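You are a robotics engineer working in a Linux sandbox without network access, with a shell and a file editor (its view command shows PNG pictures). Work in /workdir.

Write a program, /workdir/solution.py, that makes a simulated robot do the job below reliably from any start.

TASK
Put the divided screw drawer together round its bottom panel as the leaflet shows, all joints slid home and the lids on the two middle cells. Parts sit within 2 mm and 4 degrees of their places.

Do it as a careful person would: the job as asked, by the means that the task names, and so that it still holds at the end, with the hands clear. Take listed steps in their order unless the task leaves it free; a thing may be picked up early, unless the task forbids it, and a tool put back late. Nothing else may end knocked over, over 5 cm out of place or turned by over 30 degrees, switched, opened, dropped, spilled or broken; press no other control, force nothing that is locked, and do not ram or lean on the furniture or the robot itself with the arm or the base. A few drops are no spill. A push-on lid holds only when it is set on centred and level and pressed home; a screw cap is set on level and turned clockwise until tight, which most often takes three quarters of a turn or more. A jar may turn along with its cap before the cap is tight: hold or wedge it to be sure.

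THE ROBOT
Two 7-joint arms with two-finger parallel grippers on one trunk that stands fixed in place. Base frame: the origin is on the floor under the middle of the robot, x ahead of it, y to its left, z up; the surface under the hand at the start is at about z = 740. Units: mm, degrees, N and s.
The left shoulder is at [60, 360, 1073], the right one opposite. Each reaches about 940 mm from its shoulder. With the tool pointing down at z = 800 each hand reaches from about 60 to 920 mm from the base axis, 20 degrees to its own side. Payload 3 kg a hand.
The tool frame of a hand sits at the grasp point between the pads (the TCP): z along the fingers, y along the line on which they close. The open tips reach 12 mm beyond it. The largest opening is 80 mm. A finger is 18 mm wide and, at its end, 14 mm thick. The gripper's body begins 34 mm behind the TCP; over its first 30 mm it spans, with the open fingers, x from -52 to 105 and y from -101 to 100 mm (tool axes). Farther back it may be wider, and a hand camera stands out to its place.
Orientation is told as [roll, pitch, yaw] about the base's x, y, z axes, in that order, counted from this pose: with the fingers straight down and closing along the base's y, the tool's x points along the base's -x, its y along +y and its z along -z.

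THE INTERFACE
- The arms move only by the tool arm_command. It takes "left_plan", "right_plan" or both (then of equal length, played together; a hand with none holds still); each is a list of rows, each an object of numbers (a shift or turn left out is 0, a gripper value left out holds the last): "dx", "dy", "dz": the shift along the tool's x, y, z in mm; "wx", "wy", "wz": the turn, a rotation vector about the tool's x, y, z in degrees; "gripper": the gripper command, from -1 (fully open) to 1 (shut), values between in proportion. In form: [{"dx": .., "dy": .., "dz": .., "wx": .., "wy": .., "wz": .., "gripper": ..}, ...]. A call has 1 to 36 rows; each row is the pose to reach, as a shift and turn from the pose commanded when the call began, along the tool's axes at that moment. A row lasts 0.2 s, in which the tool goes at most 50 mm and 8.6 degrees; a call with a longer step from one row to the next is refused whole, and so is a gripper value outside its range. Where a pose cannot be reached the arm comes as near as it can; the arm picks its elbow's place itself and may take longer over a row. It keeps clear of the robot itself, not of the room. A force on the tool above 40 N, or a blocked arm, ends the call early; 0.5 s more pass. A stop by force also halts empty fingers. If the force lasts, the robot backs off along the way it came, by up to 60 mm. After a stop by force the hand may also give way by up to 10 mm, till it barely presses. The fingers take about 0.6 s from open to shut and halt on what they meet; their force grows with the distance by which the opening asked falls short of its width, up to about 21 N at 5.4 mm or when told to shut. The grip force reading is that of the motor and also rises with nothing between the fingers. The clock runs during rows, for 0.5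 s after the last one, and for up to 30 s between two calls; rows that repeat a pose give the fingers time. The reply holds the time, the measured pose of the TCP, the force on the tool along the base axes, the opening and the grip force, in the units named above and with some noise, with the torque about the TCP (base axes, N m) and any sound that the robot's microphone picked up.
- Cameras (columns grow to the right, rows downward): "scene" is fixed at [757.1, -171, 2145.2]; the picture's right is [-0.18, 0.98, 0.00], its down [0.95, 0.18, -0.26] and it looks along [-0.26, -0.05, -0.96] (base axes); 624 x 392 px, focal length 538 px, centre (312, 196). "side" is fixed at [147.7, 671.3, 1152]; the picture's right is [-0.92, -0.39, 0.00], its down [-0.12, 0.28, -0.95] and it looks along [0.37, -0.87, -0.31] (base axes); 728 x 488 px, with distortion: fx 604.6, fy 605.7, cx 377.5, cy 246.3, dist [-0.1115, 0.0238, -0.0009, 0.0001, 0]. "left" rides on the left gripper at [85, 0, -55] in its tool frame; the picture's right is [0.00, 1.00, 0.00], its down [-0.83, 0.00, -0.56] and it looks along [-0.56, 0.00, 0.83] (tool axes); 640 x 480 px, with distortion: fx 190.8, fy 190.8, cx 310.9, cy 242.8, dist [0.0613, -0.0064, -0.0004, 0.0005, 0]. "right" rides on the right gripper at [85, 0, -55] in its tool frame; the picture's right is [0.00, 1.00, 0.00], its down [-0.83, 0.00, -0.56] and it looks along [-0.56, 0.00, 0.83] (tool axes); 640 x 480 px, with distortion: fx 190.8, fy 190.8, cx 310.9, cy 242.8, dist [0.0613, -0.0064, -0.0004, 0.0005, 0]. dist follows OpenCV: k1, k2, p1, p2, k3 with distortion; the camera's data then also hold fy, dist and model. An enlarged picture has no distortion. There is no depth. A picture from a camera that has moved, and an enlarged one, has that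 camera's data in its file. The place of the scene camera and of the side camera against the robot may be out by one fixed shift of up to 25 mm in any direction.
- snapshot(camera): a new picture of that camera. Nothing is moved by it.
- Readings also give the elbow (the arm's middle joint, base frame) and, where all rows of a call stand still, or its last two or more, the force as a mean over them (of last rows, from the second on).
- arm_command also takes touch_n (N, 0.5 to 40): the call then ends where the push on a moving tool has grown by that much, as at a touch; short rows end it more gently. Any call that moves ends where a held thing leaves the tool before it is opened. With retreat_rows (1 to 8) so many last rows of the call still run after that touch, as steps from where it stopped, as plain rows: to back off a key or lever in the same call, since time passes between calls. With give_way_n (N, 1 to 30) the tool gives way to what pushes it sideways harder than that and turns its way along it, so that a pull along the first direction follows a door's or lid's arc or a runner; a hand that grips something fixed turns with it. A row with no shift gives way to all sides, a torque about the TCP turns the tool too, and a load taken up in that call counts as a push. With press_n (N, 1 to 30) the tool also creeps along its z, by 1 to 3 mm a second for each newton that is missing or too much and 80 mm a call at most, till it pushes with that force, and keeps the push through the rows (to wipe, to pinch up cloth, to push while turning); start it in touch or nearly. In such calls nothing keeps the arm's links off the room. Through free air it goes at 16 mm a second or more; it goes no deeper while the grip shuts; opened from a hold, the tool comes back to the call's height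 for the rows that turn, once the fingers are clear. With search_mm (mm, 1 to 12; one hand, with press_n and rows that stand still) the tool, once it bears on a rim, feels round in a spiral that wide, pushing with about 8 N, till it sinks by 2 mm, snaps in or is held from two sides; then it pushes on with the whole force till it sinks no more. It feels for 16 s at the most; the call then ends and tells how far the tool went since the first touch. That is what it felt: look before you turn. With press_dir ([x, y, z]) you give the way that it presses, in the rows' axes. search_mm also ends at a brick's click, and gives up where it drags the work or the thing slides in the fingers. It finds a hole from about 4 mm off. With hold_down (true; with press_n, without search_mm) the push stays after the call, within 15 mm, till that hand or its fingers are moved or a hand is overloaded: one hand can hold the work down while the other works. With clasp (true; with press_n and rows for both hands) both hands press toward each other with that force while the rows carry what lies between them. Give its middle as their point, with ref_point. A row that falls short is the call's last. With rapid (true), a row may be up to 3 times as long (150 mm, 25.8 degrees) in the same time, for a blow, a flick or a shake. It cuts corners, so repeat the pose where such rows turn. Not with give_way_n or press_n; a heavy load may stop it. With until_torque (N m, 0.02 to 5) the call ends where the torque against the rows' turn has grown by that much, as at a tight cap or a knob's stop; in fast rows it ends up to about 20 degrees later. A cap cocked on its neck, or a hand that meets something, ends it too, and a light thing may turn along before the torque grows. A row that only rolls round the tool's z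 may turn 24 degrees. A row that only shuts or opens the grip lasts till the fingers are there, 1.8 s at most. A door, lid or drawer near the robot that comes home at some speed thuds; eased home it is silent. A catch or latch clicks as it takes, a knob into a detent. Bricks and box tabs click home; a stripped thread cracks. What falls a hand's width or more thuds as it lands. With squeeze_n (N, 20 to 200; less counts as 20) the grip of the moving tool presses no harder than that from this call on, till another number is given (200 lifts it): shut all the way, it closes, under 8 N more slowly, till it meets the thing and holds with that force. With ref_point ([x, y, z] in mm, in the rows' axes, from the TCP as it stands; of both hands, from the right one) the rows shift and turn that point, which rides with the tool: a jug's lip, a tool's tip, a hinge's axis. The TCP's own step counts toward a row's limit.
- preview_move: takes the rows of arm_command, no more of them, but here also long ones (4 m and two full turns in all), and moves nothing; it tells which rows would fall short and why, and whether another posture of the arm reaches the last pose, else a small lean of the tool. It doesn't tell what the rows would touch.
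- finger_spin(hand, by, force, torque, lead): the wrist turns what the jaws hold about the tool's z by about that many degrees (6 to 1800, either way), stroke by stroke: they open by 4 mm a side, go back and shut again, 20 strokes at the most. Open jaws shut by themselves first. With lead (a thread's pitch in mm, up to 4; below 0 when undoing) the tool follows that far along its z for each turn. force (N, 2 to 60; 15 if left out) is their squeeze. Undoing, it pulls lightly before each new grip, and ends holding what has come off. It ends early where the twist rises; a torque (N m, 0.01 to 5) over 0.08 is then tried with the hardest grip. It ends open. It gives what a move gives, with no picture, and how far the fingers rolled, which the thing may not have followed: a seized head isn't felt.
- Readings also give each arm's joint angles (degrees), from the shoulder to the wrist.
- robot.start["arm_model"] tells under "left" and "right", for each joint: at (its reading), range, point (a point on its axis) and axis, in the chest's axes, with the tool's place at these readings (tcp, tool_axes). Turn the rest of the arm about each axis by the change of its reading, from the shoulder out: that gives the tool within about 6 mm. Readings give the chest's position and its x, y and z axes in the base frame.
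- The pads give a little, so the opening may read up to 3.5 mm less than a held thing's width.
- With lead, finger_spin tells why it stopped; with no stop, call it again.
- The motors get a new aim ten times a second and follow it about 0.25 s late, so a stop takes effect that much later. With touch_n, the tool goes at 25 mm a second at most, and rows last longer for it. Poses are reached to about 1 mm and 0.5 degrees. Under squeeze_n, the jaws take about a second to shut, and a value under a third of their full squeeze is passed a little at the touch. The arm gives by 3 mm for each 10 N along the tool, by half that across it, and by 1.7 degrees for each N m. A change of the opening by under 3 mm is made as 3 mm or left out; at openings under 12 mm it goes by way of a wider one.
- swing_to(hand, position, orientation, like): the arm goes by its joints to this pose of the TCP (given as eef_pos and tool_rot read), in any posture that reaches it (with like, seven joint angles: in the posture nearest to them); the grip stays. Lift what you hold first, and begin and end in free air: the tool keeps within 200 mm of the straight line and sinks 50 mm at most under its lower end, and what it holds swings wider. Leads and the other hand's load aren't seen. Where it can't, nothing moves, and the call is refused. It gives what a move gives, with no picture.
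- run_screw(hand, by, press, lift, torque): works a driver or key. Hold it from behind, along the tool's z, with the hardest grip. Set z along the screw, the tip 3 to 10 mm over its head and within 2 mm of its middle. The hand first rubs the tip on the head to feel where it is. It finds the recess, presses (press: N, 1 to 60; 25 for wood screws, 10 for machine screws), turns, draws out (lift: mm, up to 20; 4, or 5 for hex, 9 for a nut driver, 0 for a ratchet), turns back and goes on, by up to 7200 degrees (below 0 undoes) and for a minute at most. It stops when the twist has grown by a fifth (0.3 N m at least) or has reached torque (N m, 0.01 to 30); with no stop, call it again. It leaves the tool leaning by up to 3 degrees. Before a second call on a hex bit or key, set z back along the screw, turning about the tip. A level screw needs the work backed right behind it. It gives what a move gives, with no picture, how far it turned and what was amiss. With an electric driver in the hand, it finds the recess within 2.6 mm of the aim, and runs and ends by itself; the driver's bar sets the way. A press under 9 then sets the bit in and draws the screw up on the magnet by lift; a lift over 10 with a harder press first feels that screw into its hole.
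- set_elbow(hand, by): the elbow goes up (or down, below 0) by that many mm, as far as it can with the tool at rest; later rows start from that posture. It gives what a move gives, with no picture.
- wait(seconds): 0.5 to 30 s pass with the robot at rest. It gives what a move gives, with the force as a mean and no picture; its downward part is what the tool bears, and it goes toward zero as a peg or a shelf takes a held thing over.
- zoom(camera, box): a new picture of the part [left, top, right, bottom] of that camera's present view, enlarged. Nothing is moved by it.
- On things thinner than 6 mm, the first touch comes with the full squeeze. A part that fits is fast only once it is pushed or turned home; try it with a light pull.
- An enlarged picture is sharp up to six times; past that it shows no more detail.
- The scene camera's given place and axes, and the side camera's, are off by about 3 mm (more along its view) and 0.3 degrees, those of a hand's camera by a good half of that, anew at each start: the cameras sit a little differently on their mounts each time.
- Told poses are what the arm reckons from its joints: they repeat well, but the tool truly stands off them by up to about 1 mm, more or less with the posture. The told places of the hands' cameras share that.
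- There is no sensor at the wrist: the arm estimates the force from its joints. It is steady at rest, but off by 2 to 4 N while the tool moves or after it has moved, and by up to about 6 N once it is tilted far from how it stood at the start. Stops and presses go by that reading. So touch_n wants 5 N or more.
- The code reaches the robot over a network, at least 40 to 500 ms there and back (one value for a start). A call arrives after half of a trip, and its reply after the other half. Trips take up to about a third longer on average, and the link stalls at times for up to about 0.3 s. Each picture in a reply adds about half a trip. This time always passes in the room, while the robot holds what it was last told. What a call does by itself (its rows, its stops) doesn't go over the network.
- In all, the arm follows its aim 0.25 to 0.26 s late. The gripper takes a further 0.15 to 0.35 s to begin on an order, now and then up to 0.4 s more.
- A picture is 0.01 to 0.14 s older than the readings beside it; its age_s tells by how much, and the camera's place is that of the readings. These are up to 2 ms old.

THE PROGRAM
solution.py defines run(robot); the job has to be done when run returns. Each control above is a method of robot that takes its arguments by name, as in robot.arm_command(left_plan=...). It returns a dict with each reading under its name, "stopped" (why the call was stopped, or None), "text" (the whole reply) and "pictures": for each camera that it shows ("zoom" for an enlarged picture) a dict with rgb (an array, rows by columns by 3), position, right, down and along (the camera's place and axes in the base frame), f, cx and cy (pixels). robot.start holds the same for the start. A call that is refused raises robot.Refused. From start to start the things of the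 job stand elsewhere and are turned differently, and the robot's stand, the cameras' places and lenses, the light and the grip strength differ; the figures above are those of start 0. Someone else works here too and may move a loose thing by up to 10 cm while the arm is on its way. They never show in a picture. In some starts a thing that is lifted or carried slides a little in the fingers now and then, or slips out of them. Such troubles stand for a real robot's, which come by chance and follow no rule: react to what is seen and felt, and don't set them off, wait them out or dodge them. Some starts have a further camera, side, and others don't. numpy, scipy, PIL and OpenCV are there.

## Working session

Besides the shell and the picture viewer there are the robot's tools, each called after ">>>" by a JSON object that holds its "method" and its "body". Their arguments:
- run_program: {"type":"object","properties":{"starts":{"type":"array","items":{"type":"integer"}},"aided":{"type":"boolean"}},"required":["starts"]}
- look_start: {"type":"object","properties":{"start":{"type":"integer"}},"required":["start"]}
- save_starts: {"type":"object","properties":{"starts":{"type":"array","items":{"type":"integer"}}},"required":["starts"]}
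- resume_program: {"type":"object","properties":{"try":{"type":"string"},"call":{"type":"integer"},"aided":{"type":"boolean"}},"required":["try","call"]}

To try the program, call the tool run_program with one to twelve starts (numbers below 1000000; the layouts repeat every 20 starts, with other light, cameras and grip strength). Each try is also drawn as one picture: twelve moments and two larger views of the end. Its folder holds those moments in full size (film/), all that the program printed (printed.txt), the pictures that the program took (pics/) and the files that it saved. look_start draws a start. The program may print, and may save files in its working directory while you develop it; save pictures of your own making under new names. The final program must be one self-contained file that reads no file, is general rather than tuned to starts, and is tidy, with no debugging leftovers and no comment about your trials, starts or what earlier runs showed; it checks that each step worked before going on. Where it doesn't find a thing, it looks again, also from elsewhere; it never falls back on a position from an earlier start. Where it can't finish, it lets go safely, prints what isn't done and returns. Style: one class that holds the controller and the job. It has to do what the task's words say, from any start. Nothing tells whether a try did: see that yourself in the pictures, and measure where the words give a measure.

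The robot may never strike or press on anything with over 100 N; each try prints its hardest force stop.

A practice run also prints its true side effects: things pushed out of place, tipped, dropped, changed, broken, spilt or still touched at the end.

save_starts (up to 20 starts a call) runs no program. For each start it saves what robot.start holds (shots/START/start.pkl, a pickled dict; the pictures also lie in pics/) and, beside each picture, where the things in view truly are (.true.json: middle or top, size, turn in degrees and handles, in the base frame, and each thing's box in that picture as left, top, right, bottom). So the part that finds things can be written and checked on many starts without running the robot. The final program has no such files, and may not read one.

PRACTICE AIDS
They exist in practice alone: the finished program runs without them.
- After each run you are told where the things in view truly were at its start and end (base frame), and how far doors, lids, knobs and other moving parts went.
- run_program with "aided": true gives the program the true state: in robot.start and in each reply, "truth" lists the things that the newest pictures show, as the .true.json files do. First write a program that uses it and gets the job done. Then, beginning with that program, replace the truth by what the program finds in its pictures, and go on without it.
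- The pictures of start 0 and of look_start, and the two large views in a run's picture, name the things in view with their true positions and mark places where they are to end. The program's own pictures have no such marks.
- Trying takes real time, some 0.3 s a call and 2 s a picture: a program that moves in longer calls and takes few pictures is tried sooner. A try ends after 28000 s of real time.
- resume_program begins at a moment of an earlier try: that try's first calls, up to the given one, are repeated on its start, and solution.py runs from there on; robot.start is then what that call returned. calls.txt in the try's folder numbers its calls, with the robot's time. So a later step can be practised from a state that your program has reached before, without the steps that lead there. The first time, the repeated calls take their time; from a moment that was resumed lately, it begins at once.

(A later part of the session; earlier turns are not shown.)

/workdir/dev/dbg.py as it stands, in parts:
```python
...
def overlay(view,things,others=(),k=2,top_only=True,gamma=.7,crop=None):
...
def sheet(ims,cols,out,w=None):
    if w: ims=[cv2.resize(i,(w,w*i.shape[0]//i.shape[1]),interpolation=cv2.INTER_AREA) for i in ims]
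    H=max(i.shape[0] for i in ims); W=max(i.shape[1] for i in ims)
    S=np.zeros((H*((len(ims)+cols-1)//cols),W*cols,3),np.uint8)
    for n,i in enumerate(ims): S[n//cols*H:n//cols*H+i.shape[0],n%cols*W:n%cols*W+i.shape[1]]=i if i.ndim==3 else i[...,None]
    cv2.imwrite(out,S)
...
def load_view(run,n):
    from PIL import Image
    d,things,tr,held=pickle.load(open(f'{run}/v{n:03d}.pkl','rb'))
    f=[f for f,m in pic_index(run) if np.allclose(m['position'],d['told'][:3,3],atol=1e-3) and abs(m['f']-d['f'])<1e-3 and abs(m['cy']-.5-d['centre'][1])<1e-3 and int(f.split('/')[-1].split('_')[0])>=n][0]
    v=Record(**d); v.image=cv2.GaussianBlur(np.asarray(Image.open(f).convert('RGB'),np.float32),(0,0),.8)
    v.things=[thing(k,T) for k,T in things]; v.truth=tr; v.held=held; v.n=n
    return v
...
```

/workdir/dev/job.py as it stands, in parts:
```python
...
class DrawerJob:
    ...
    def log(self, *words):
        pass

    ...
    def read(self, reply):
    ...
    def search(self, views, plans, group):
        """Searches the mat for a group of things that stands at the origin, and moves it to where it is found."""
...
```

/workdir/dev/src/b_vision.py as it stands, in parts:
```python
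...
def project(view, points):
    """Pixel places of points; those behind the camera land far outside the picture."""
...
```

>>> {"method": "run_program", "body": {"starts": [40,41,44,45,46,48], "aided": true}}

```text
start 40: the program ran to its end; ended at 293 s after 135 calls; force stops 0; side effects: none; picture: runs/025_start40/film.png
truly, at the start (base frame, mm): drawer bottom panel middle [503.0, -127.0, 743.0], turned 172.0 degrees; walnut drawer front middle [558.0, -474.0, 784.0], turned -106.0 degrees; drawer back middle [614.0, -490.0, 784.0], turned 74.0 degrees; dovetailed drawer side middle [499.0, 105.0, 784.0], turned 109.0 degrees; long divider middle [447.0, -443.0, 771.0], turned -106.0 degrees; walnut cell lid middle [317.0, -98.0, 752.0], turned 159.0 degrees; dovetailed drawer side middle [554.0, 123.0, 784.0], turned 109.0 degrees; long divider middle [503.0, -458.0, 771.0], turned -106.0 degrees; walnut cell lid middle [347.0, -522.0, 752.0], turned 3.0 degrees; short divider middle [334.0, 48.0, 771.0], turned -71.0 degrees; short divider middle [389.0, 67.0, 771.0], turned -71.0 degrees; short divider middle [444.0, 86.0, 771.0], turned -71.0 degrees; five-slot stand middle [444.0, 86.0, 752.0], turned -71.0 degrees; screw drawer leaflet middle [800.0, -253.0, 873.0], turned -91.0 degrees; four-slot stand middle [531.0, -466.0, 752.0], turned -106.0 degrees
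truly, at the end (base frame, mm): drawer bottom panel middle [503.0, -127.0, 743.0], turned 172.0 degrees; walnut drawer front middle [558.0, -474.0, 784.0], turned -106.0 degrees; drawer back middle [568.0, -327.0, 790.0], turned 68.0 degrees; dovetailed drawer side middle [510.0, -5.0, 762.0], turned 77.0 degrees; long divider middle [479.0, -269.0, 767.0], turned -105.0 degrees; walnut cell lid middle [317.0, -96.0, 752.0], turned 163.0 degrees; dovetailed drawer side middle [554.0, 123.0, 784.0], turned 109.0 degrees; long divider middle [503.0, -458.0, 771.0], turned -106.0 degrees; walnut cell lid middle [347.0, -522.0, 752.0], turned 3.0 degrees; short divider middle [410.0, -33.0, 780.0], turned -72.0 degrees; short divider middle [389.0, 67.0, 771.0], turned -71.0 degrees; short divider middle [444.0, 86.0, 771.0], turned -71.0 degrees; hold-down arm middle [414.0, 599.0, 768.0], turned -90.0 degrees; hold-down arm middle [342.0, 599.0, 768.0], turned -90.0 degrees; four-slot stand middle [531.0, -466.0, 752.0], turned -106.0 degrees; stop block middle [486.0, 635.0, 760.0], turned -90.0 degrees

start 41: the program ran to its end; ended at 314 s after 133 calls; force stops 0; side effects: none; picture: runs/025_start41/film.png
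truly, at the start (base frame, mm): drawer bottom panel middle [577.0, -205.0, 743.0], turned 127.0 degrees; walnut drawer front middle [561.0, -596.0, 784.0], turned -102.0 degrees; drawer back middle [618.0, -608.0, 784.0], turned 78.0 degrees; dovetailed drawer side middle [528.0, 79.0, 784.0], turned 89.0 degrees; long divider middle [448.0, -572.0, 771.0], turned -102.0 degrees; walnut cell lid middle [376.0, -195.0, 752.0], turned 13.0 degrees; dovetailed drawer side middle [586.0, 79.0, 784.0], turned 89.0 degrees; long divider middle [504.0, -584.0, 771.0], turned -102.0 degrees; walnut cell lid middle [456.0, -393.0, 752.0], turned -35.0 degrees; short divider middle [354.0, 82.0, 771.0], turned -91.0 degrees; short divider middle [412.0, 81.0, 771.0], turned -91.0 degrees; short divider middle [470.0, 80.0, 771.0], turned -91.0 degrees; screw drawer leaflet middle [866.0, -161.0, 873.0], turned -93.0 degrees; five-slot stand middle [470.0, 80.0, 752.0], turned -91.0 degrees; four-slot stand middle [533.0, -590.0, 752.0], turned -102.0 degrees
truly, at the end (base frame, mm): drawer bottom panel middle [577.0, -205.0, 743.0], turned 127.0 degrees; walnut drawer front middle [643.0, -289.0, 754.0], turned -97.0 degrees; drawer back middle [618.0, -608.0, 784.0], turned 78.0 degrees; dovetailed drawer side middle [503.0, 77.0, 782.0], turned 89.0 degrees; long divider middle [448.0, -572.0, 771.0], turned -102.0 degrees; walnut cell lid middle [376.0, -195.0, 752.0], turned 13.0 degrees; dovetailed drawer side middle [586.0, 79.0, 784.0], turned 89.0 degrees; long divider middle [482.0, -578.0, 767.0], turned -101.0 degrees; walnut cell lid middle [500.0, -329.0, 752.0], turned -34.0 degrees; short divider middle [354.0, 82.0, 771.0], turned -91.0 degrees; short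 divider middle [413.0, 75.0, 771.0], turned -91.0 degrees; short divider middle [469.0, 80.0, 771.0], turned -91.0 degrees; hold-down arm middle [392.0, 598.0, 768.0], turned -90.0 degrees; hold-down arm middle [464.0, 598.0, 768.0], turned -90.0 degrees; clamp board middle [500.0, 605.0, 747.0], turned -90.0 degrees; stop block middle [536.0, 635.0, 760.0], turned -90.0 degrees

start 44: the program ran to its end; ended at 291 s after 135 calls; force stops 0; side effects: none; picture: runs/025_start44/film.png
truly, at the start (base frame, mm): drawer bottom panel middle [501.0, -179.0, 743.0], turned 12.0 degrees; walnut drawer front middle [535.0, -537.0, 784.0], turned -59.0 degrees; drawer back middle [585.0, -507.0, 784.0], turned 121.0 degrees; dovetailed drawer side middle [599.0, 90.0, 784.0], turned 95.0 degrees; long divider middle [436.0, -596.0, 771.0], turned -59.0 degrees; walnut cell lid middle [306.0, -291.0, 752.0], turned -140.0 degrees; dovetailed drawer side middle [657.0, 95.0, 784.0], turned 95.0 degrees; long divider middle [485.0, -566.0, 771.0], turned -59.0 degrees; walnut cell lid middle [290.0, -456.0, 752.0], turned -119.0 degrees; short divider middle [426.0, 76.0, 771.0], turned -85.0 degrees; short divider middle [484.0, 81.0, 771.0], turned -85.0 degrees; short divider middle [541.0, 86.0, 771.0], turned -85.0 degrees; five-slot stand middle [541.0, 86.0, 752.0], turned -85.0 degrees; screw drawer leaflet middle [814.0, -318.0, 873.0], turned -87.0 degrees; four-slot stand middle [510.0, -551.0, 752.0], turned -59.0 degrees
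truly, at the end (base frame, mm): drawer bottom panel middle [501.0, -179.0, 743.0], turned 12.0 degrees; walnut drawer front middle [504.0, -223.0, 785.0], turned -61.0 degrees; drawer back middle [585.0, -507.0, 784.0], turned 121.0 degrees; dovetailed drawer side middle [599.0, 90.0, 784.0], turned 95.0 degrees; long divider middle [436.0, -596.0, 771.0], turned -59.0 degrees; walnut cell lid middle [305.0, -292.0, 752.0], turned -139.0 degrees; dovetailed drawer side middle [656.0, 87.0, 784.0], turned 95.0 degrees; long divider middle [467.0, -577.0, 767.0], turned -59.0 degrees; walnut cell lid middle [290.0, -456.0, 752.0], turned -119.0 degrees; short divider middle [426.0, 76.0, 771.0], turned -85.0 degrees; short divider middle [457.0, -117.0, 749.0], turned -77.0 degrees; short divider middle [541.0, 86.0, 771.0], turned -85.0 degrees; four-slot stand middle [510.0, -551.0, 752.0], turned -59.0 degrees

start 45: the program ran to its end; ended at 276 s after 124 calls; force stops 0; side effects: none; picture: runs/025_start45/film.png
truly, at the start (base frame, mm): drawer bottom panel middle [539.0, -165.0, 743.0], turned -157.0 degrees; walnut drawer front middle [635.0, -526.0, 784.0], turned -93.0 degrees; drawer back middle [693.0, -529.0, 784.0], turned 87.0 degrees; dovetailed drawer side middle [541.0, 121.0, 784.0], turned 98.0 degrees; long divider middle [519.0, -519.0, 771.0], turned -93.0 degrees; walnut cell lid middle [359.0, -99.0, 752.0], turned 13.0 degrees; dovetailed drawer side middle [598.0, 129.0, 784.0], turned 98.0 degrees; long divider middle [577.0, -522.0, 771.0], turned -93.0 degrees; walnut cell lid middle [356.0, -355.0, 752.0], turned 93.0 degrees; short divider middle [369.0, 96.0, 771.0], turned -82.0 degrees; short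 divider middle [426.0, 104.0, 771.0], turned -82.0 degrees; short divider middle [483.0, 113.0, 771.0], turned -82.0 degrees; five-slot stand middle [483.0, 113.0, 752.0], turned -82.0 degrees; screw drawer leaflet middle [836.0, -121.0, 873.0], turned -87.0 degrees
truly, at the end (base frame, mm): drawer bottom panel middle [539.0, -165.0, 743.0], turned -157.0 degrees; walnut drawer front middle [622.0, -529.0, 786.0], turned -93.0 degrees; drawer back middle [693.0, -529.0, 784.0], turned 87.0 degrees; dovetailed drawer side middle [508.0, -157.0, 752.0], turned 107.0 degrees; long divider middle [519.0, -519.0, 771.0], turned -93.0 degrees; walnut cell lid middle [354.0, -99.0, 752.0], turned 16.0 degrees; dovetailed drawer side middle [598.0, 129.0, 784.0], turned 98.0 degrees; long divider middle [577.0, -522.0, 771.0], turned -93.0 degrees; walnut cell lid middle [356.0, -355.0, 752.0], turned 93.0 degrees; short divider middle [369.0, 98.0, 771.0], turned -82.0 degrees; short divider middle [426.0, 104.0, 771.0], turned -82.0 degrees; short divider middle [483.0, 113.0, 771.0], turned -82.0 degrees; four-slot stand middle [606.0, -524.0, 752.0], turned -93.0 degrees; five-slot stand middle [483.0, 113.0, 752.0], turned -82.0 degrees

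start 46: the program ran to its end; ended at 301 s after 134 calls; force stops 0; side effects: none; picture: runs/025_start46/film.png
truly, at the start (base frame, mm): drawer bottom panel middle [489.0, 31.0, 743.0], turned -37.0 degrees; walnut drawer front middle [559.0, -276.0, 784.0], turned -99.0 degrees; drawer back middle [616.0, -286.0, 784.0], turned 81.0 degrees; dovetailed drawer side middle [542.0, 283.0, 784.0], turned 80.0 degrees; long divider middle [445.0, -258.0, 771.0], turned -99.0 degrees; walnut cell lid middle [298.0, 114.0, 752.0], turned -84.0 degrees; dovetailed drawer side middle [599.0, 274.0, 784.0], turned 80.0 degrees; long divider middle [502.0, -267.0, 771.0], turned -99.0 degrees; walnut cell lid middle [330.0, -183.0, 752.0], turned -111.0 degrees; short divider middle [370.0, 313.0, 771.0], turned -100.0 degrees; short divider middle [428.0, 303.0, 771.0], turned -100.0 degrees; short divider middle [485.0, 293.0, 771.0], turned -100.0 degrees; screw drawer leaflet middle [791.0, 0.0, 873.0], turned -87.0 degrees; five-slot stand middle [485.0, 293.0, 752.0], turned -100.0 degrees; four-slot stand middle [530.0, -272.0, 752.0], turned -99.0 degrees
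truly, at the end (base frame, mm): drawer bottom panel middle [489.0, 31.0, 743.0], turned -37.0 degrees; walnut drawer front middle [556.0, -276.0, 785.0], turned -99.0 degrees; drawer back middle [595.0, -281.0, 784.0], turned 81.0 degrees; dovetailed drawer side middle [542.0, 283.0, 784.0], turned 80.0 degrees; long divider middle [466.0, -258.0, 767.0], turned -100.0 degrees; walnut cell lid middle [296.0, 114.0, 752.0], turned -89.0 degrees; dovetailed drawer side middle [612.0, 270.0, 786.0], turned 80.0 degrees; long divider middle [502.0, -267.0, 771.0], turned -99.0 degrees; walnut cell lid middle [330.0, -183.0, 752.0], turned -111.0 degrees; short divider middle [370.0, 313.0, 771.0], turned -100.0 degrees; short divider middle [427.0, 303.0, 771.0], turned -100.0 degrees; short divider middle [485.0, 193.0, 780.0], turned -101.0 degrees; four-slot stand middle [530.0, -272.0, 752.0], turned -99.0 degrees; five-slot stand middle [485.0, 293.0, 752.0], turned -100.0 degrees; screw drawer leaflet middle [791.0, 0.0, 873.0], turned -87.0 degrees

start 48: the program ran to its end; ended at 286 s after 135 calls; force stops 0; side effects: none; picture: runs/025_start48/film.png
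truly, at the start (base frame, mm): drawer bottom panel middle [565.0, -103.0, 743.0], turned 142.0 degrees; walnut drawer front middle [523.0, -443.0, 784.0], turned -81.0 degrees; drawer back middle [580.0, -434.0, 784.0], turned 99.0 degrees; dovetailed drawer side middle [600.0, 143.0, 784.0], turned 89.0 degrees; long divider middle [408.0, -461.0, 771.0], turned -81.0 degrees; walnut cell lid middle [357.0, -61.0, 752.0], turned -55.0 degrees; dovetailed drawer side middle [658.0, 142.0, 784.0], turned 89.0 degrees; long divider middle [466.0, -452.0, 771.0], turned -81.0 degrees; walnut cell lid middle [354.0, -176.0, 752.0], turned -118.0 degrees; short divider middle [426.0, 148.0, 771.0], turned -91.0 degrees; short divider middle [484.0, 146.0, 771.0], turned -91.0 degrees; short divider middle [542.0, 145.0, 771.0], turned -91.0 degrees; five-slot stand middle [542.0, 145.0, 752.0], turned -91.0 degrees; screw drawer leaflet middle [836.0, -262.0, 873.0], turned -96.0 degrees; four-slot stand middle [494.0, -448.0, 752.0], turned -81.0 degrees
truly, at the end (base frame, mm): drawer bottom panel middle [565.0, -103.0, 743.0], turned 142.0 degrees; walnut drawer front middle [523.0, -443.0, 784.0], turned -81.0 degrees; drawer back middle [593.0, -434.0, 786.0], turned 99.0 degrees; dovetailed drawer side middle [600.0, 143.0, 784.0], turned 89.0 degrees; long divider middle [408.0, -461.0, 771.0], turned -81.0 degrees; walnut cell lid middle [357.0, -61.0, 752.0], turned -55.0 degrees; dovetailed drawer side middle [672.0, 146.0, 786.0], turned 89.0 degrees; long divider middle [467.0, -338.0, 758.0], turned -84.0 degrees; walnut cell lid middle [356.0, -176.0, 752.0], turned -113.0 degrees; short divider middle [426.0, 148.0, 771.0], turned -91.0 degrees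; short divider middle [484.0, 146.0, 771.0], turned -91.0 degrees; short divider middle [522.0, 146.0, 767.0], turned -91.0 degrees; four-slot stand middle [494.0, -448.0, 752.0], turned -81.0 degrees; hold-down arm middle [392.0, 648.0, 768.0], turned -90.0 degrees; hold-down arm middle [464.0, 648.0, 768.0], turned -90.0 degrees; clamp board middle [500.0, 655.0, 747.0], turned -90.0 degrees
```

```bash
cd /workdir && for s in 40 41 44 45 46 48; do echo "## $s"; grep -E "^(DROP|  cand|  truth|TROUBLE)" runs/025_start$s/log.txt | awk '/^DROP/{n=0} /cand/{n++; if(n>2) next} {print}' | sed -E 's/ +/ /g; s/\.[0-9][0-9]([ )])/\1/g' | awk '/^DROP|^TROUBLE/{printf "\n"} {printf "%s",$0}' | cut -c1-260; echo; done
```

```text
## 40

DROP back 52 [ 562.9 -323.8 914.6] cpu 9.1 cand 554 sup 0 m 0 n 2477 (570 -325 789 | y-111 p-6 r-179) cand 465 sup 0 m 0 n 2478 (570 -325 789 | y-111 p-6 r-179) truth [568.0, -327.0, 790.0] 68.0 6 [740.0, 840.0]
DROP short 73 [405.5 -20.1 914.9] cpu 4.5 cand 247 sup 0 m 0 n 377 (473 94 746 | y108 p0 r77) cand 243 sup 0 m 0 n 376 (472 96 747 | y108 p-0 r80) truth [444.0, 86.0, 771.0] -71.0 0 [748.0, 794.0]
DROP side 92 [496. 19.8 915. ] cpu 7.7 cand 388 sup 0 m 0 n 2005 (510 -4 762 | y76 p-6 r-86) cand 383 sup 0 m 0 n 2004 (510 -4 762 | y76 p-6 r-86) truth [510.0, -5.0, 762.0] 77.0 86 [745.0, 780.0]
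DROP lid 114 [318.4 -93.4 840.7] cpu 5.3 cand 262 sup 0 m 0 n 748 (316 -94 752 | y-106 p-0 r-0) cand 255 sup 0 m 0 n 749 (316 -94 752 | y163 p-0 r0) truth [317.0, -96.0, 752.0] 163.0 0 [740.0, 765.0]
DROP long 135 [ 471.7 -301.2 915.3] cpu 6.7 cand 547 sup 0 m 0 n 1630 (481 -267 766 | y75 p-2 r0) cand 467 sup 0 m 0 n 1630 (481 -267 766 | y75 p-2 r0) truth [479.0, -269.0, 767.0] -105.0 2 [740.0, 794.0]

## 41

DROP front 52 [ 579.4 -300.2 915.2] cpu 8.7 cand 725 sup 0 m 0 n 1835 (644 -287 753 | y-96 p0 r-89) cand 659 sup 0 m 0 n 1835 (644 -287 753 | y-96 p0 r-89) truth [643.0, -289.0, 754.0] -97.0 90 [746.0, 762.0]
DROP side 72 [529.8 90. 877.5] cpu 7.1 cand 306 sup 0 m 0 n 1764 (501 76 768 | y89 p0 r-82) cand 293 sup 0 m 0 n 1974 (501 77 771 | y-90 p0 r-102) truth [503.0, 77.0, 782.0] 89.0 60 [758.0, 805.0]
DROP short 92 [413.8 91.3 852.1] cpu 5.6 cand 369 sup 0 m 0 n 1327 (413 75 771 | y89 p0 r-0) cand 314 sup 0 m 0 n 1327 (413 75 771 | y-90 p-0 r0) truth [413.0, 75.0, 771.0] -91.0 0 [748.0, 794.0]
DROP long 113 [ 500.4 -614.1 842.5] cpu 6.6 cand 475 sup 0 m 0 n 1725 (484 -576 766 | y78 p-0 r-90) cand 460 sup 0 m 0 n 1725 (484 -576 766 | y-101 p0 r90) truth [482.0, -578.0, 767.0] -101.0 90 [764.0, 770.0]
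DROP lid 133 [ 500.7 -327.5 915. ] cpu 4.7 cand 248 sup 0 m 0 n 726 (501 -327 751 | y56 p0 r-0) cand 241 sup 0 m 0 n 726 (501 -327 751 | y-33 p-0 r-0) truth [500.0, -329.0, 752.0] -34.0 0 [740.0, 765.0]

## 44

DROP long 53 [ 468. -535.7 863.5] cpu 7.5 cand 514 sup 0 m 0 n 1940 (466 -576 767 | y120 p0 r-89) cand 482 sup 0 m 0 n 1940 (466 -576 767 | y120 p0 r-89) truth [467.0, -577.0, 767.0] -59.0 90 [764.0, 770.0]
DROP side 73 [656.5 105.4 903.5] cpu 7.2 cand 382 sup 0 m 0 n 1804 (655 86 783 | y94 p0 r-3) cand 338 sup 0 m 0 n 1803 (655 86 783 | y94 p0 r-3) truth [656.0, 87.0, 784.0] 95.0 4 [748.0, 820.0]
DROP short 95 [492.7 -84.8 914.7] cpu 5.8 cand 411 sup 0 m 0 n 1333 (455 -116 748 | y103 p0 r-89) cand 408 sup 0 m 0 n 1335 (455 -116 748 | y103 p0 r-89) truth [457.0, -117.0, 749.0] -77.0 90 [746.0, 752.0]
DROP front 115 [ 502.8 -218.9 914.8] cpu 8.4 cand 568 sup 0 m 0 n 2384 (503 -222 785 | y-61 p4 r0) cand 526 sup 0 m 0 n 2384 (503 -222 785 | y-61 p4 r0) truth [504.0, -223.0, 785.0] -61.0 4 [740.0, 831.0]
TROUBLE lid the arm does not reach that far

## 45

DROP front 52 [ 635.9 -524.4 879.2] cpu 8.2 cand 472 sup 0 m 0 n 1957 (694 -527 783 | y-93 p-0 r-179) cand 448 sup 0 m 0 n 3060 (624 -527 785 | y-93 p0 r30) truth [622.0, -529.0, 786.0] -93.0 31 [751.0, 821.0]
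DROP side 74 [ 541. -141.8 915.1] cpu 7.2 cand 376 sup 0 m 0 n 1787 (509 -155 751 | y107 p-0 r-90) cand 371 sup 0 m 0 n 1827 (509 -155 751 | y107 p-0 r-90) truth [508.0, -157.0, 752.0] 107.0 90 [746.0, 758.0]
DROP short 96 [368.2 104.9 853.5] cpu 5.7 cand 343 sup 0 m 0 n 1326 (369 99 771 | y98 p0 r-0) cand 341 sup 0 m 0 n 1327 (369 99 771 | y-81 p-0 r-0) truth [369.0, 98.0, 771.0] -82.0 0 [748.0, 794.0]
TROUBLE long the fingers met something on their way down
DROP lid 124 [357.4 -98.5 835.7] cpu 4.8 cand 238 sup 0 m 0 n 726 (355 -98 751 | y-74 p-0 r-0) cand 233 sup 0 m 0 n 726 (355 -98 751 | y15 p0 r-0) truth [354.0, -99.0, 752.0] 16.0 0 [740.0, 765.0]

## 46

DROP back 53 [ 619. -283.3 867.3] cpu 8.5 cand 629 sup 0 m 0 n 1987 (595 -279 784 | y80 p0 r-52) cand 486 sup 0 m 0 n 1179 (592 -279 764 | y-99 p-0 r-96) truth [595.0, -281.0, 784.0] 81.0 52 [756.0, 812.0]
DROP short 74 [486.9 203.9 915.3] cpu 5.5 cand 275 sup 0 m 0 n 1311 (485 193 780 | y79 p-8 r0) cand 262 sup 0 m 0 n 1310 (485 193 780 | y79 p-8 r0) truth [485.0, 193.0, 780.0] -101.0 8 [746.0, 814.0]
DROP side 93 [599.8 282.8 898.9] cpu 8.2 cand 370 sup 0 m 0 n 2278 (612 270 786 | y80 p0 r32) cand 270 sup 0 m 0 n 2529 (602 271 801 | y-99 p-0 r-79) truth [612.0, 270.0, 786.0] 80.0 33 [753.0, 820.0]
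DROP lid 114 [295.6 115.4 850.7] cpu 4.5 cand 257 sup 0 m 0 n 726 (296 115 752 | y-178 p-0 r0) cand 247 sup 0 m 0 n 726 (296 115 752 | y-88 p0 r-0) truth [296.0, 114.0, 752.0] -89.0 0 [740.0, 765.0]
DROP long 134 [ 437.6 -287.8 854.5] cpu 6.5 cand 530 sup 0 m 0 n 1785 (466 -256 767 | y-100 p-0 r-89) cand 459 sup 0 m 0 n 1774 (466 -256 767 | y-100 p-0 r-89) truth [466.0, -258.0, 767.0] -100.0 90 [764.0, 770.0]

## 48

DROP back 52 [ 581. -434.8 903.1] cpu 8.9 cand 604 sup 0 m 0 n 3110 (593 -434 785 | y98 p-0 r30) cand 455 sup 0 m 0 n 3110 (593 -434 785 | y98 p-0 r30) truth [593.0, -434.0, 786.0] 99.0 31 [751.0, 821.0]
DROP short 73 [544.1 156.5 873.1] cpu 5.9 cand 434 sup 0 m 0 n 1483 (522 146 767 | y88 p-0 r-89) cand 384 sup 0 m 0 n 1478 (522 146 767 | y-91 p0 r89) truth [522.0, 146.0, 767.0] -91.0 90 [764.0, 770.0]
DROP side 92 [657.4 150.9 863.8] cpu 6.7 cand 326 sup 0 m 0 n 2308 (672 146 787 | y88 p-0 r32) cand 248 sup 0 m 0 n 3080 (675 146 784 | y88 p-0 r45) truth [672.0, 146.0, 786.0] 89.0 33 [753.0, 820.0]
DROP lid 114 [ 355.9 -176.3 856. ] cpu 4.5 cand 254 sup 0 m 0 n 726 (356 -176 752 | y157 p-0 r-0) cand 245 sup 0 m 0 n 726 (356 -176 752 | y67 p-0 r0) truth [356.0, -176.0, 752.0] -113.0 0 [740.0, 765.0]
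DROP long 135 [ 497.7 -365.5 914.9] cpu 6.5 cand 492 sup 0 m 0 n 1728 (468 -338 757 | y-84 p-8 r90) cand 417 sup 0 m 0 n 1719 (468 -338 757 | y95 p8 r-90) truth [467.0, -338.0, 758.0] -84.0 90 [740.0, 776.0]
```

```bash
cd /workdir/dev && export OMP_NUM_THREADS=1 && cat > t20.py <<'EOF'
from dbg import *
import re
def drops(run):
    L=open(run+'/log.txt').read().split('\n'); last=[]; out=[]
    for l in L:
        m=re.match(r'   #(\d+) view',l)
        if m: last=(last+[int(m[1])])[-4:]
        if l.startswith('DROP'): out.append((l.split()[1],tuple(last),np.array(re.search(r'\[(.*)\]',l)[1].split(),float)))
    return out
def crop(v,p,r=150,things=(),k=2):
    im=overlay(v,list(things),v.things,k=k,top_only=False); u,w=(project(v,np.array(p,float))*k).astype(int); R=int(r*k*v.f/np.linalg.norm(v.camera[:3,3]-p))
    im=cv2.copyMakeBorder(im,2*R,2*R,2*R,2*R,0); return im[w+2*R-R*3//4:w+2*R+R*3//4,u+R:u+3*R]
if __name__=='__main__':
    ims=[]
    for a in sys.argv[1:]:
        s,i,j,x,y,z,r=[int(q) for q in a.split(',')]
        run='../runs/025_start%d'%s; kind,ns,p=drops(run)[i]
        ims.append(crop(load_view(run,ns[j]),(x,y,z),r))
    sheet(ims,3,'/workdir/pics/a.png',620)
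EOF
python t20.py 41,0,0,643,-289,754,140 41,0,1,643,-289,754,140 41,0,2,643,-289,754,140 45,1,0,508,-157,752,100 45,1,1,508,-157,752,100 45,1,2,508,-157,752,100 40,2,0,510,-5,762,100 40,2,1,510,-5,762,100 46,0,1,595,-281,784,140
```

```text
(no output)
```

View /workdir/pics/a.png

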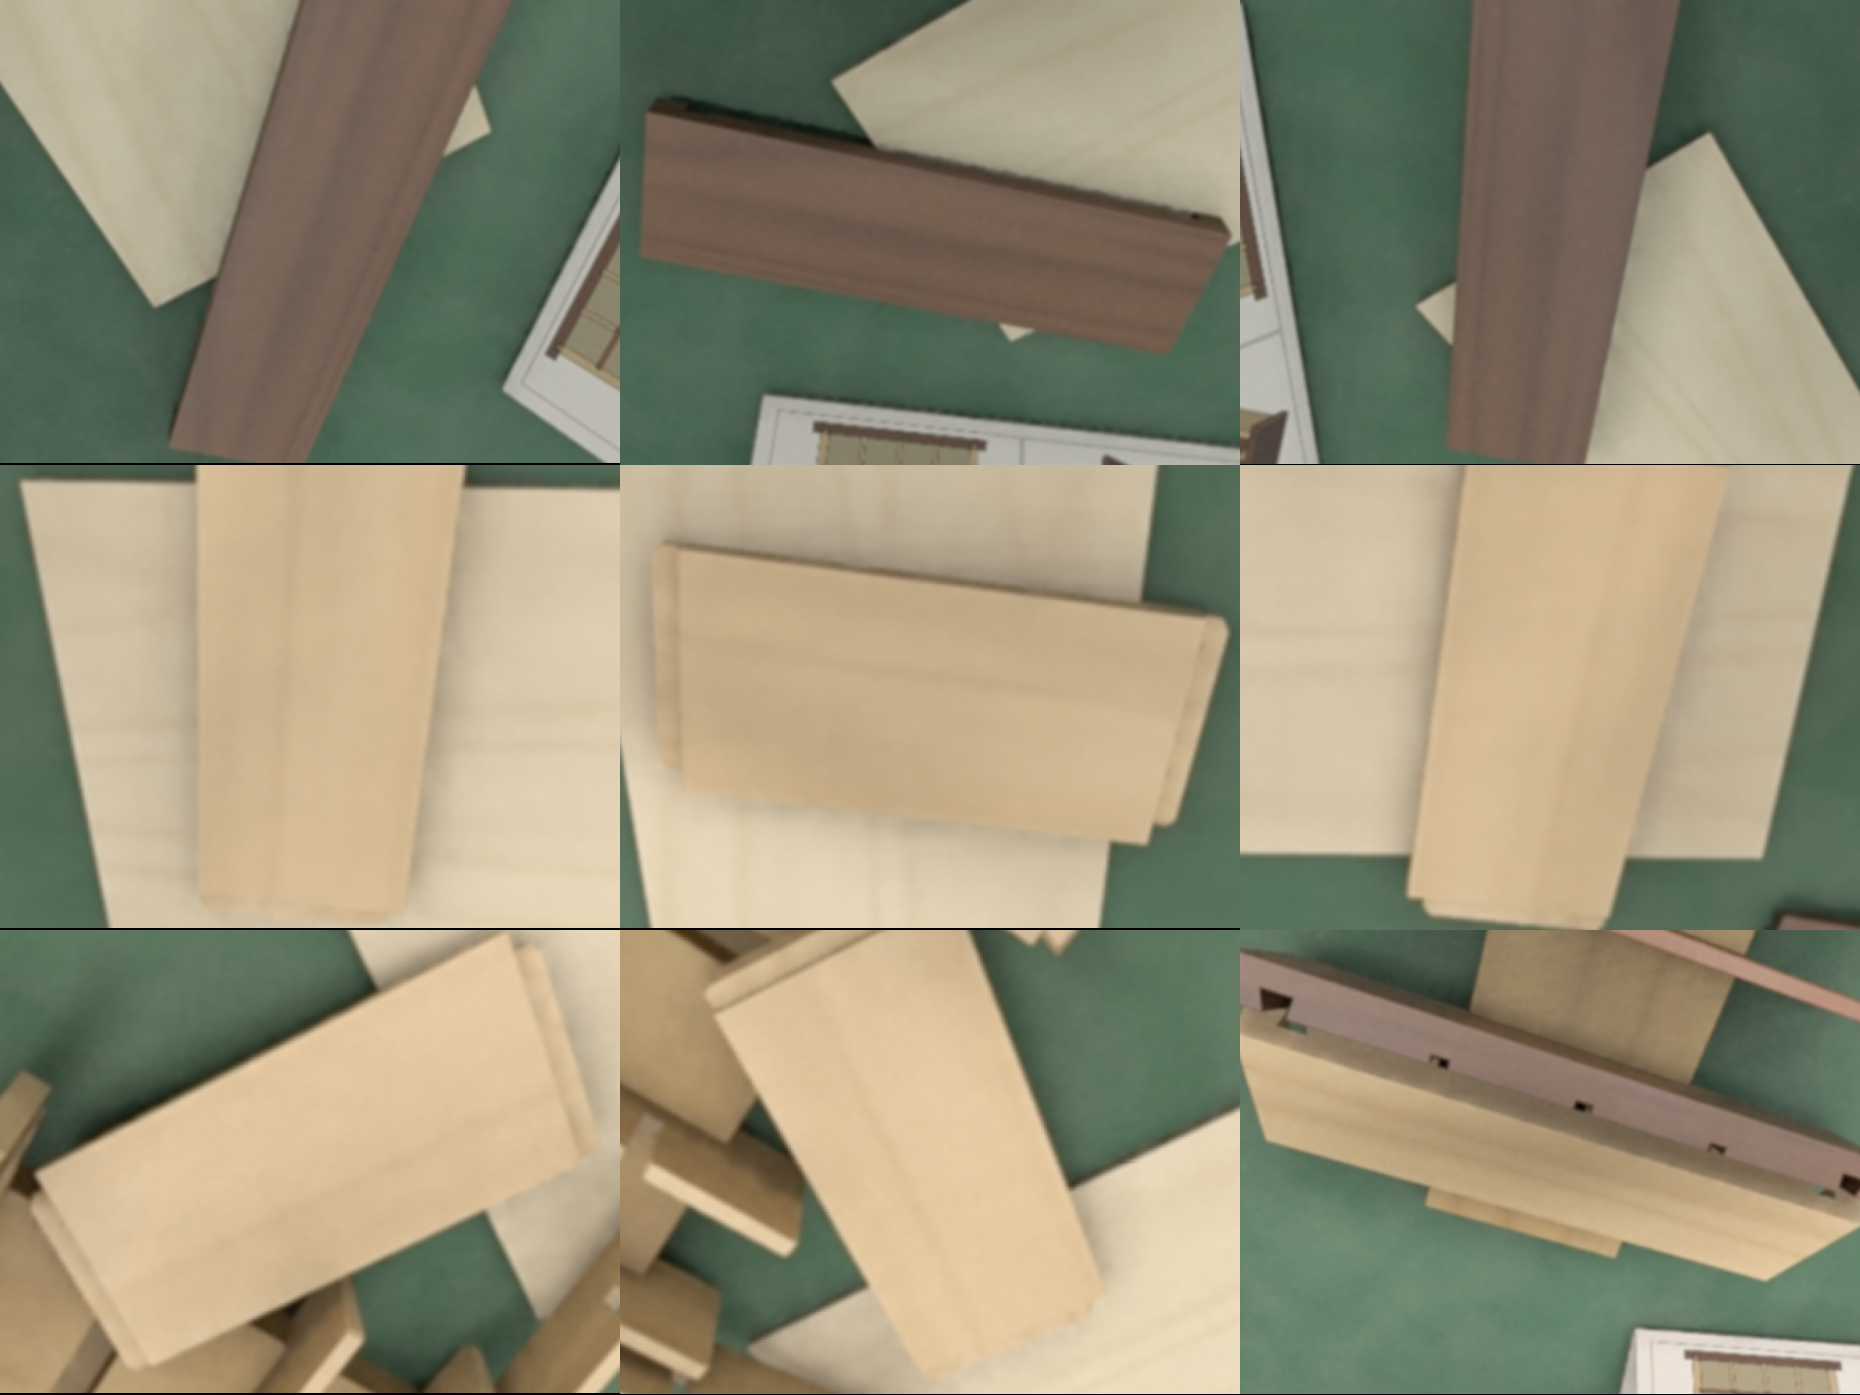

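```bash
cd /workdir/dev && export OMP_NUM_THREADS=1 && python t20.py 40,1,0,410,-33,780,130 40,1,1,410,-33,780,130 40,1,2,410,-33,780,130 41,1,0,503,77,782,110 41,1,1,503,77,782,110 41,1,3,503,77,782,110; grep -A6 "DROP short" ../runs/025_start40/log.txt | cut -c1-100;  grep -A6 "DROP side" ../runs/025_start41/log.txt | cut -c1-100; grep -B6 TROUBLE ../runs/025_start44/log.txt | cut -c1-200
```

```text
DROP short 73 [405.5 -20.1 914.9] cpu 4.5
  cand 247 sup 0.33 m 0.27 n 377 (473.50 94.38 746.28 | y108.77 p0.05 r77.26)
  cand 243 sup 0.34 m 0.27 n 376 (472.47 96.57 747.59 | y108.82 p-0.04 r80.32)
  cand 237 sup 0.28 m 0.23 n 378 (470.67 102.92 748.34 | y108.78 p-1.83 r-102.93)
  cand 233 sup 0.28 m 0.23 n 383 (472.48 96.28 749.38 | y-71.21 p1.44 r99.15)
  truth [444.0, 86.0, 771.0] -71.0 0 [748.0, 794.0]
   #75 arm_c l t174 [512.1, 78.0, 935.2] [0.2, 0.0, -71.1] F [1.1, 0.7, 0.7] T [0.02, 0.12, 0.01] g 
DROP side 72 [529.8  90.  877.5] cpu 7.1
  cand 306 sup 0.52 m 0.48 n 1764 (501.38 76.96 768.17 | y89.29 p0.22 r-82.90)
  cand 293 sup 0.55 m 0.53 n 1974 (501.50 77.17 771.40 | y-90.58 p0.16 r-102.16)
  cand 276 sup 0.55 m 0.53 n 1957 (501.49 77.18 771.44 | y-90.58 p0.16 r-102.20)
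  cand 271 sup 0.55 m 0.53 n 1959 (501.49 77.17 771.44 | y-90.58 p0.19 r-102.19)
  truth [503.0, 77.0, 782.0] 89.0 60 [758.0, 805.0]
   #74 arm_c l t194 [414.8, 51.6, 914.3] [0.0, 0.0, -91.0] F [-0.8, -0.4, -0.6] T [0.03, -0.15, -0.1
   #132 view left f371
   #133 arm_c l t289 [288.8, -249.1, 1000.7] [0.1, -0.3, -69.1] F [0.0, -1.2, 0.9] T [0.01, 0.0, -0.15] g 80.0    
miss [ 0.58  0.63 -0.7  -0.1  -0.3  -0.37]
   #134 view left f370
   #135 arm_c l t291 [273.0, -283.8, 999.8] [-0.1, -0.1, -16.8] F [-1.4, -0.2, -0.3] T [-0.11, -0.19, -0.04] g 80.0    
miss [ 0.  0.  0. -0. -0. -0.]
TROUBLE lid the arm does not reach that far
```

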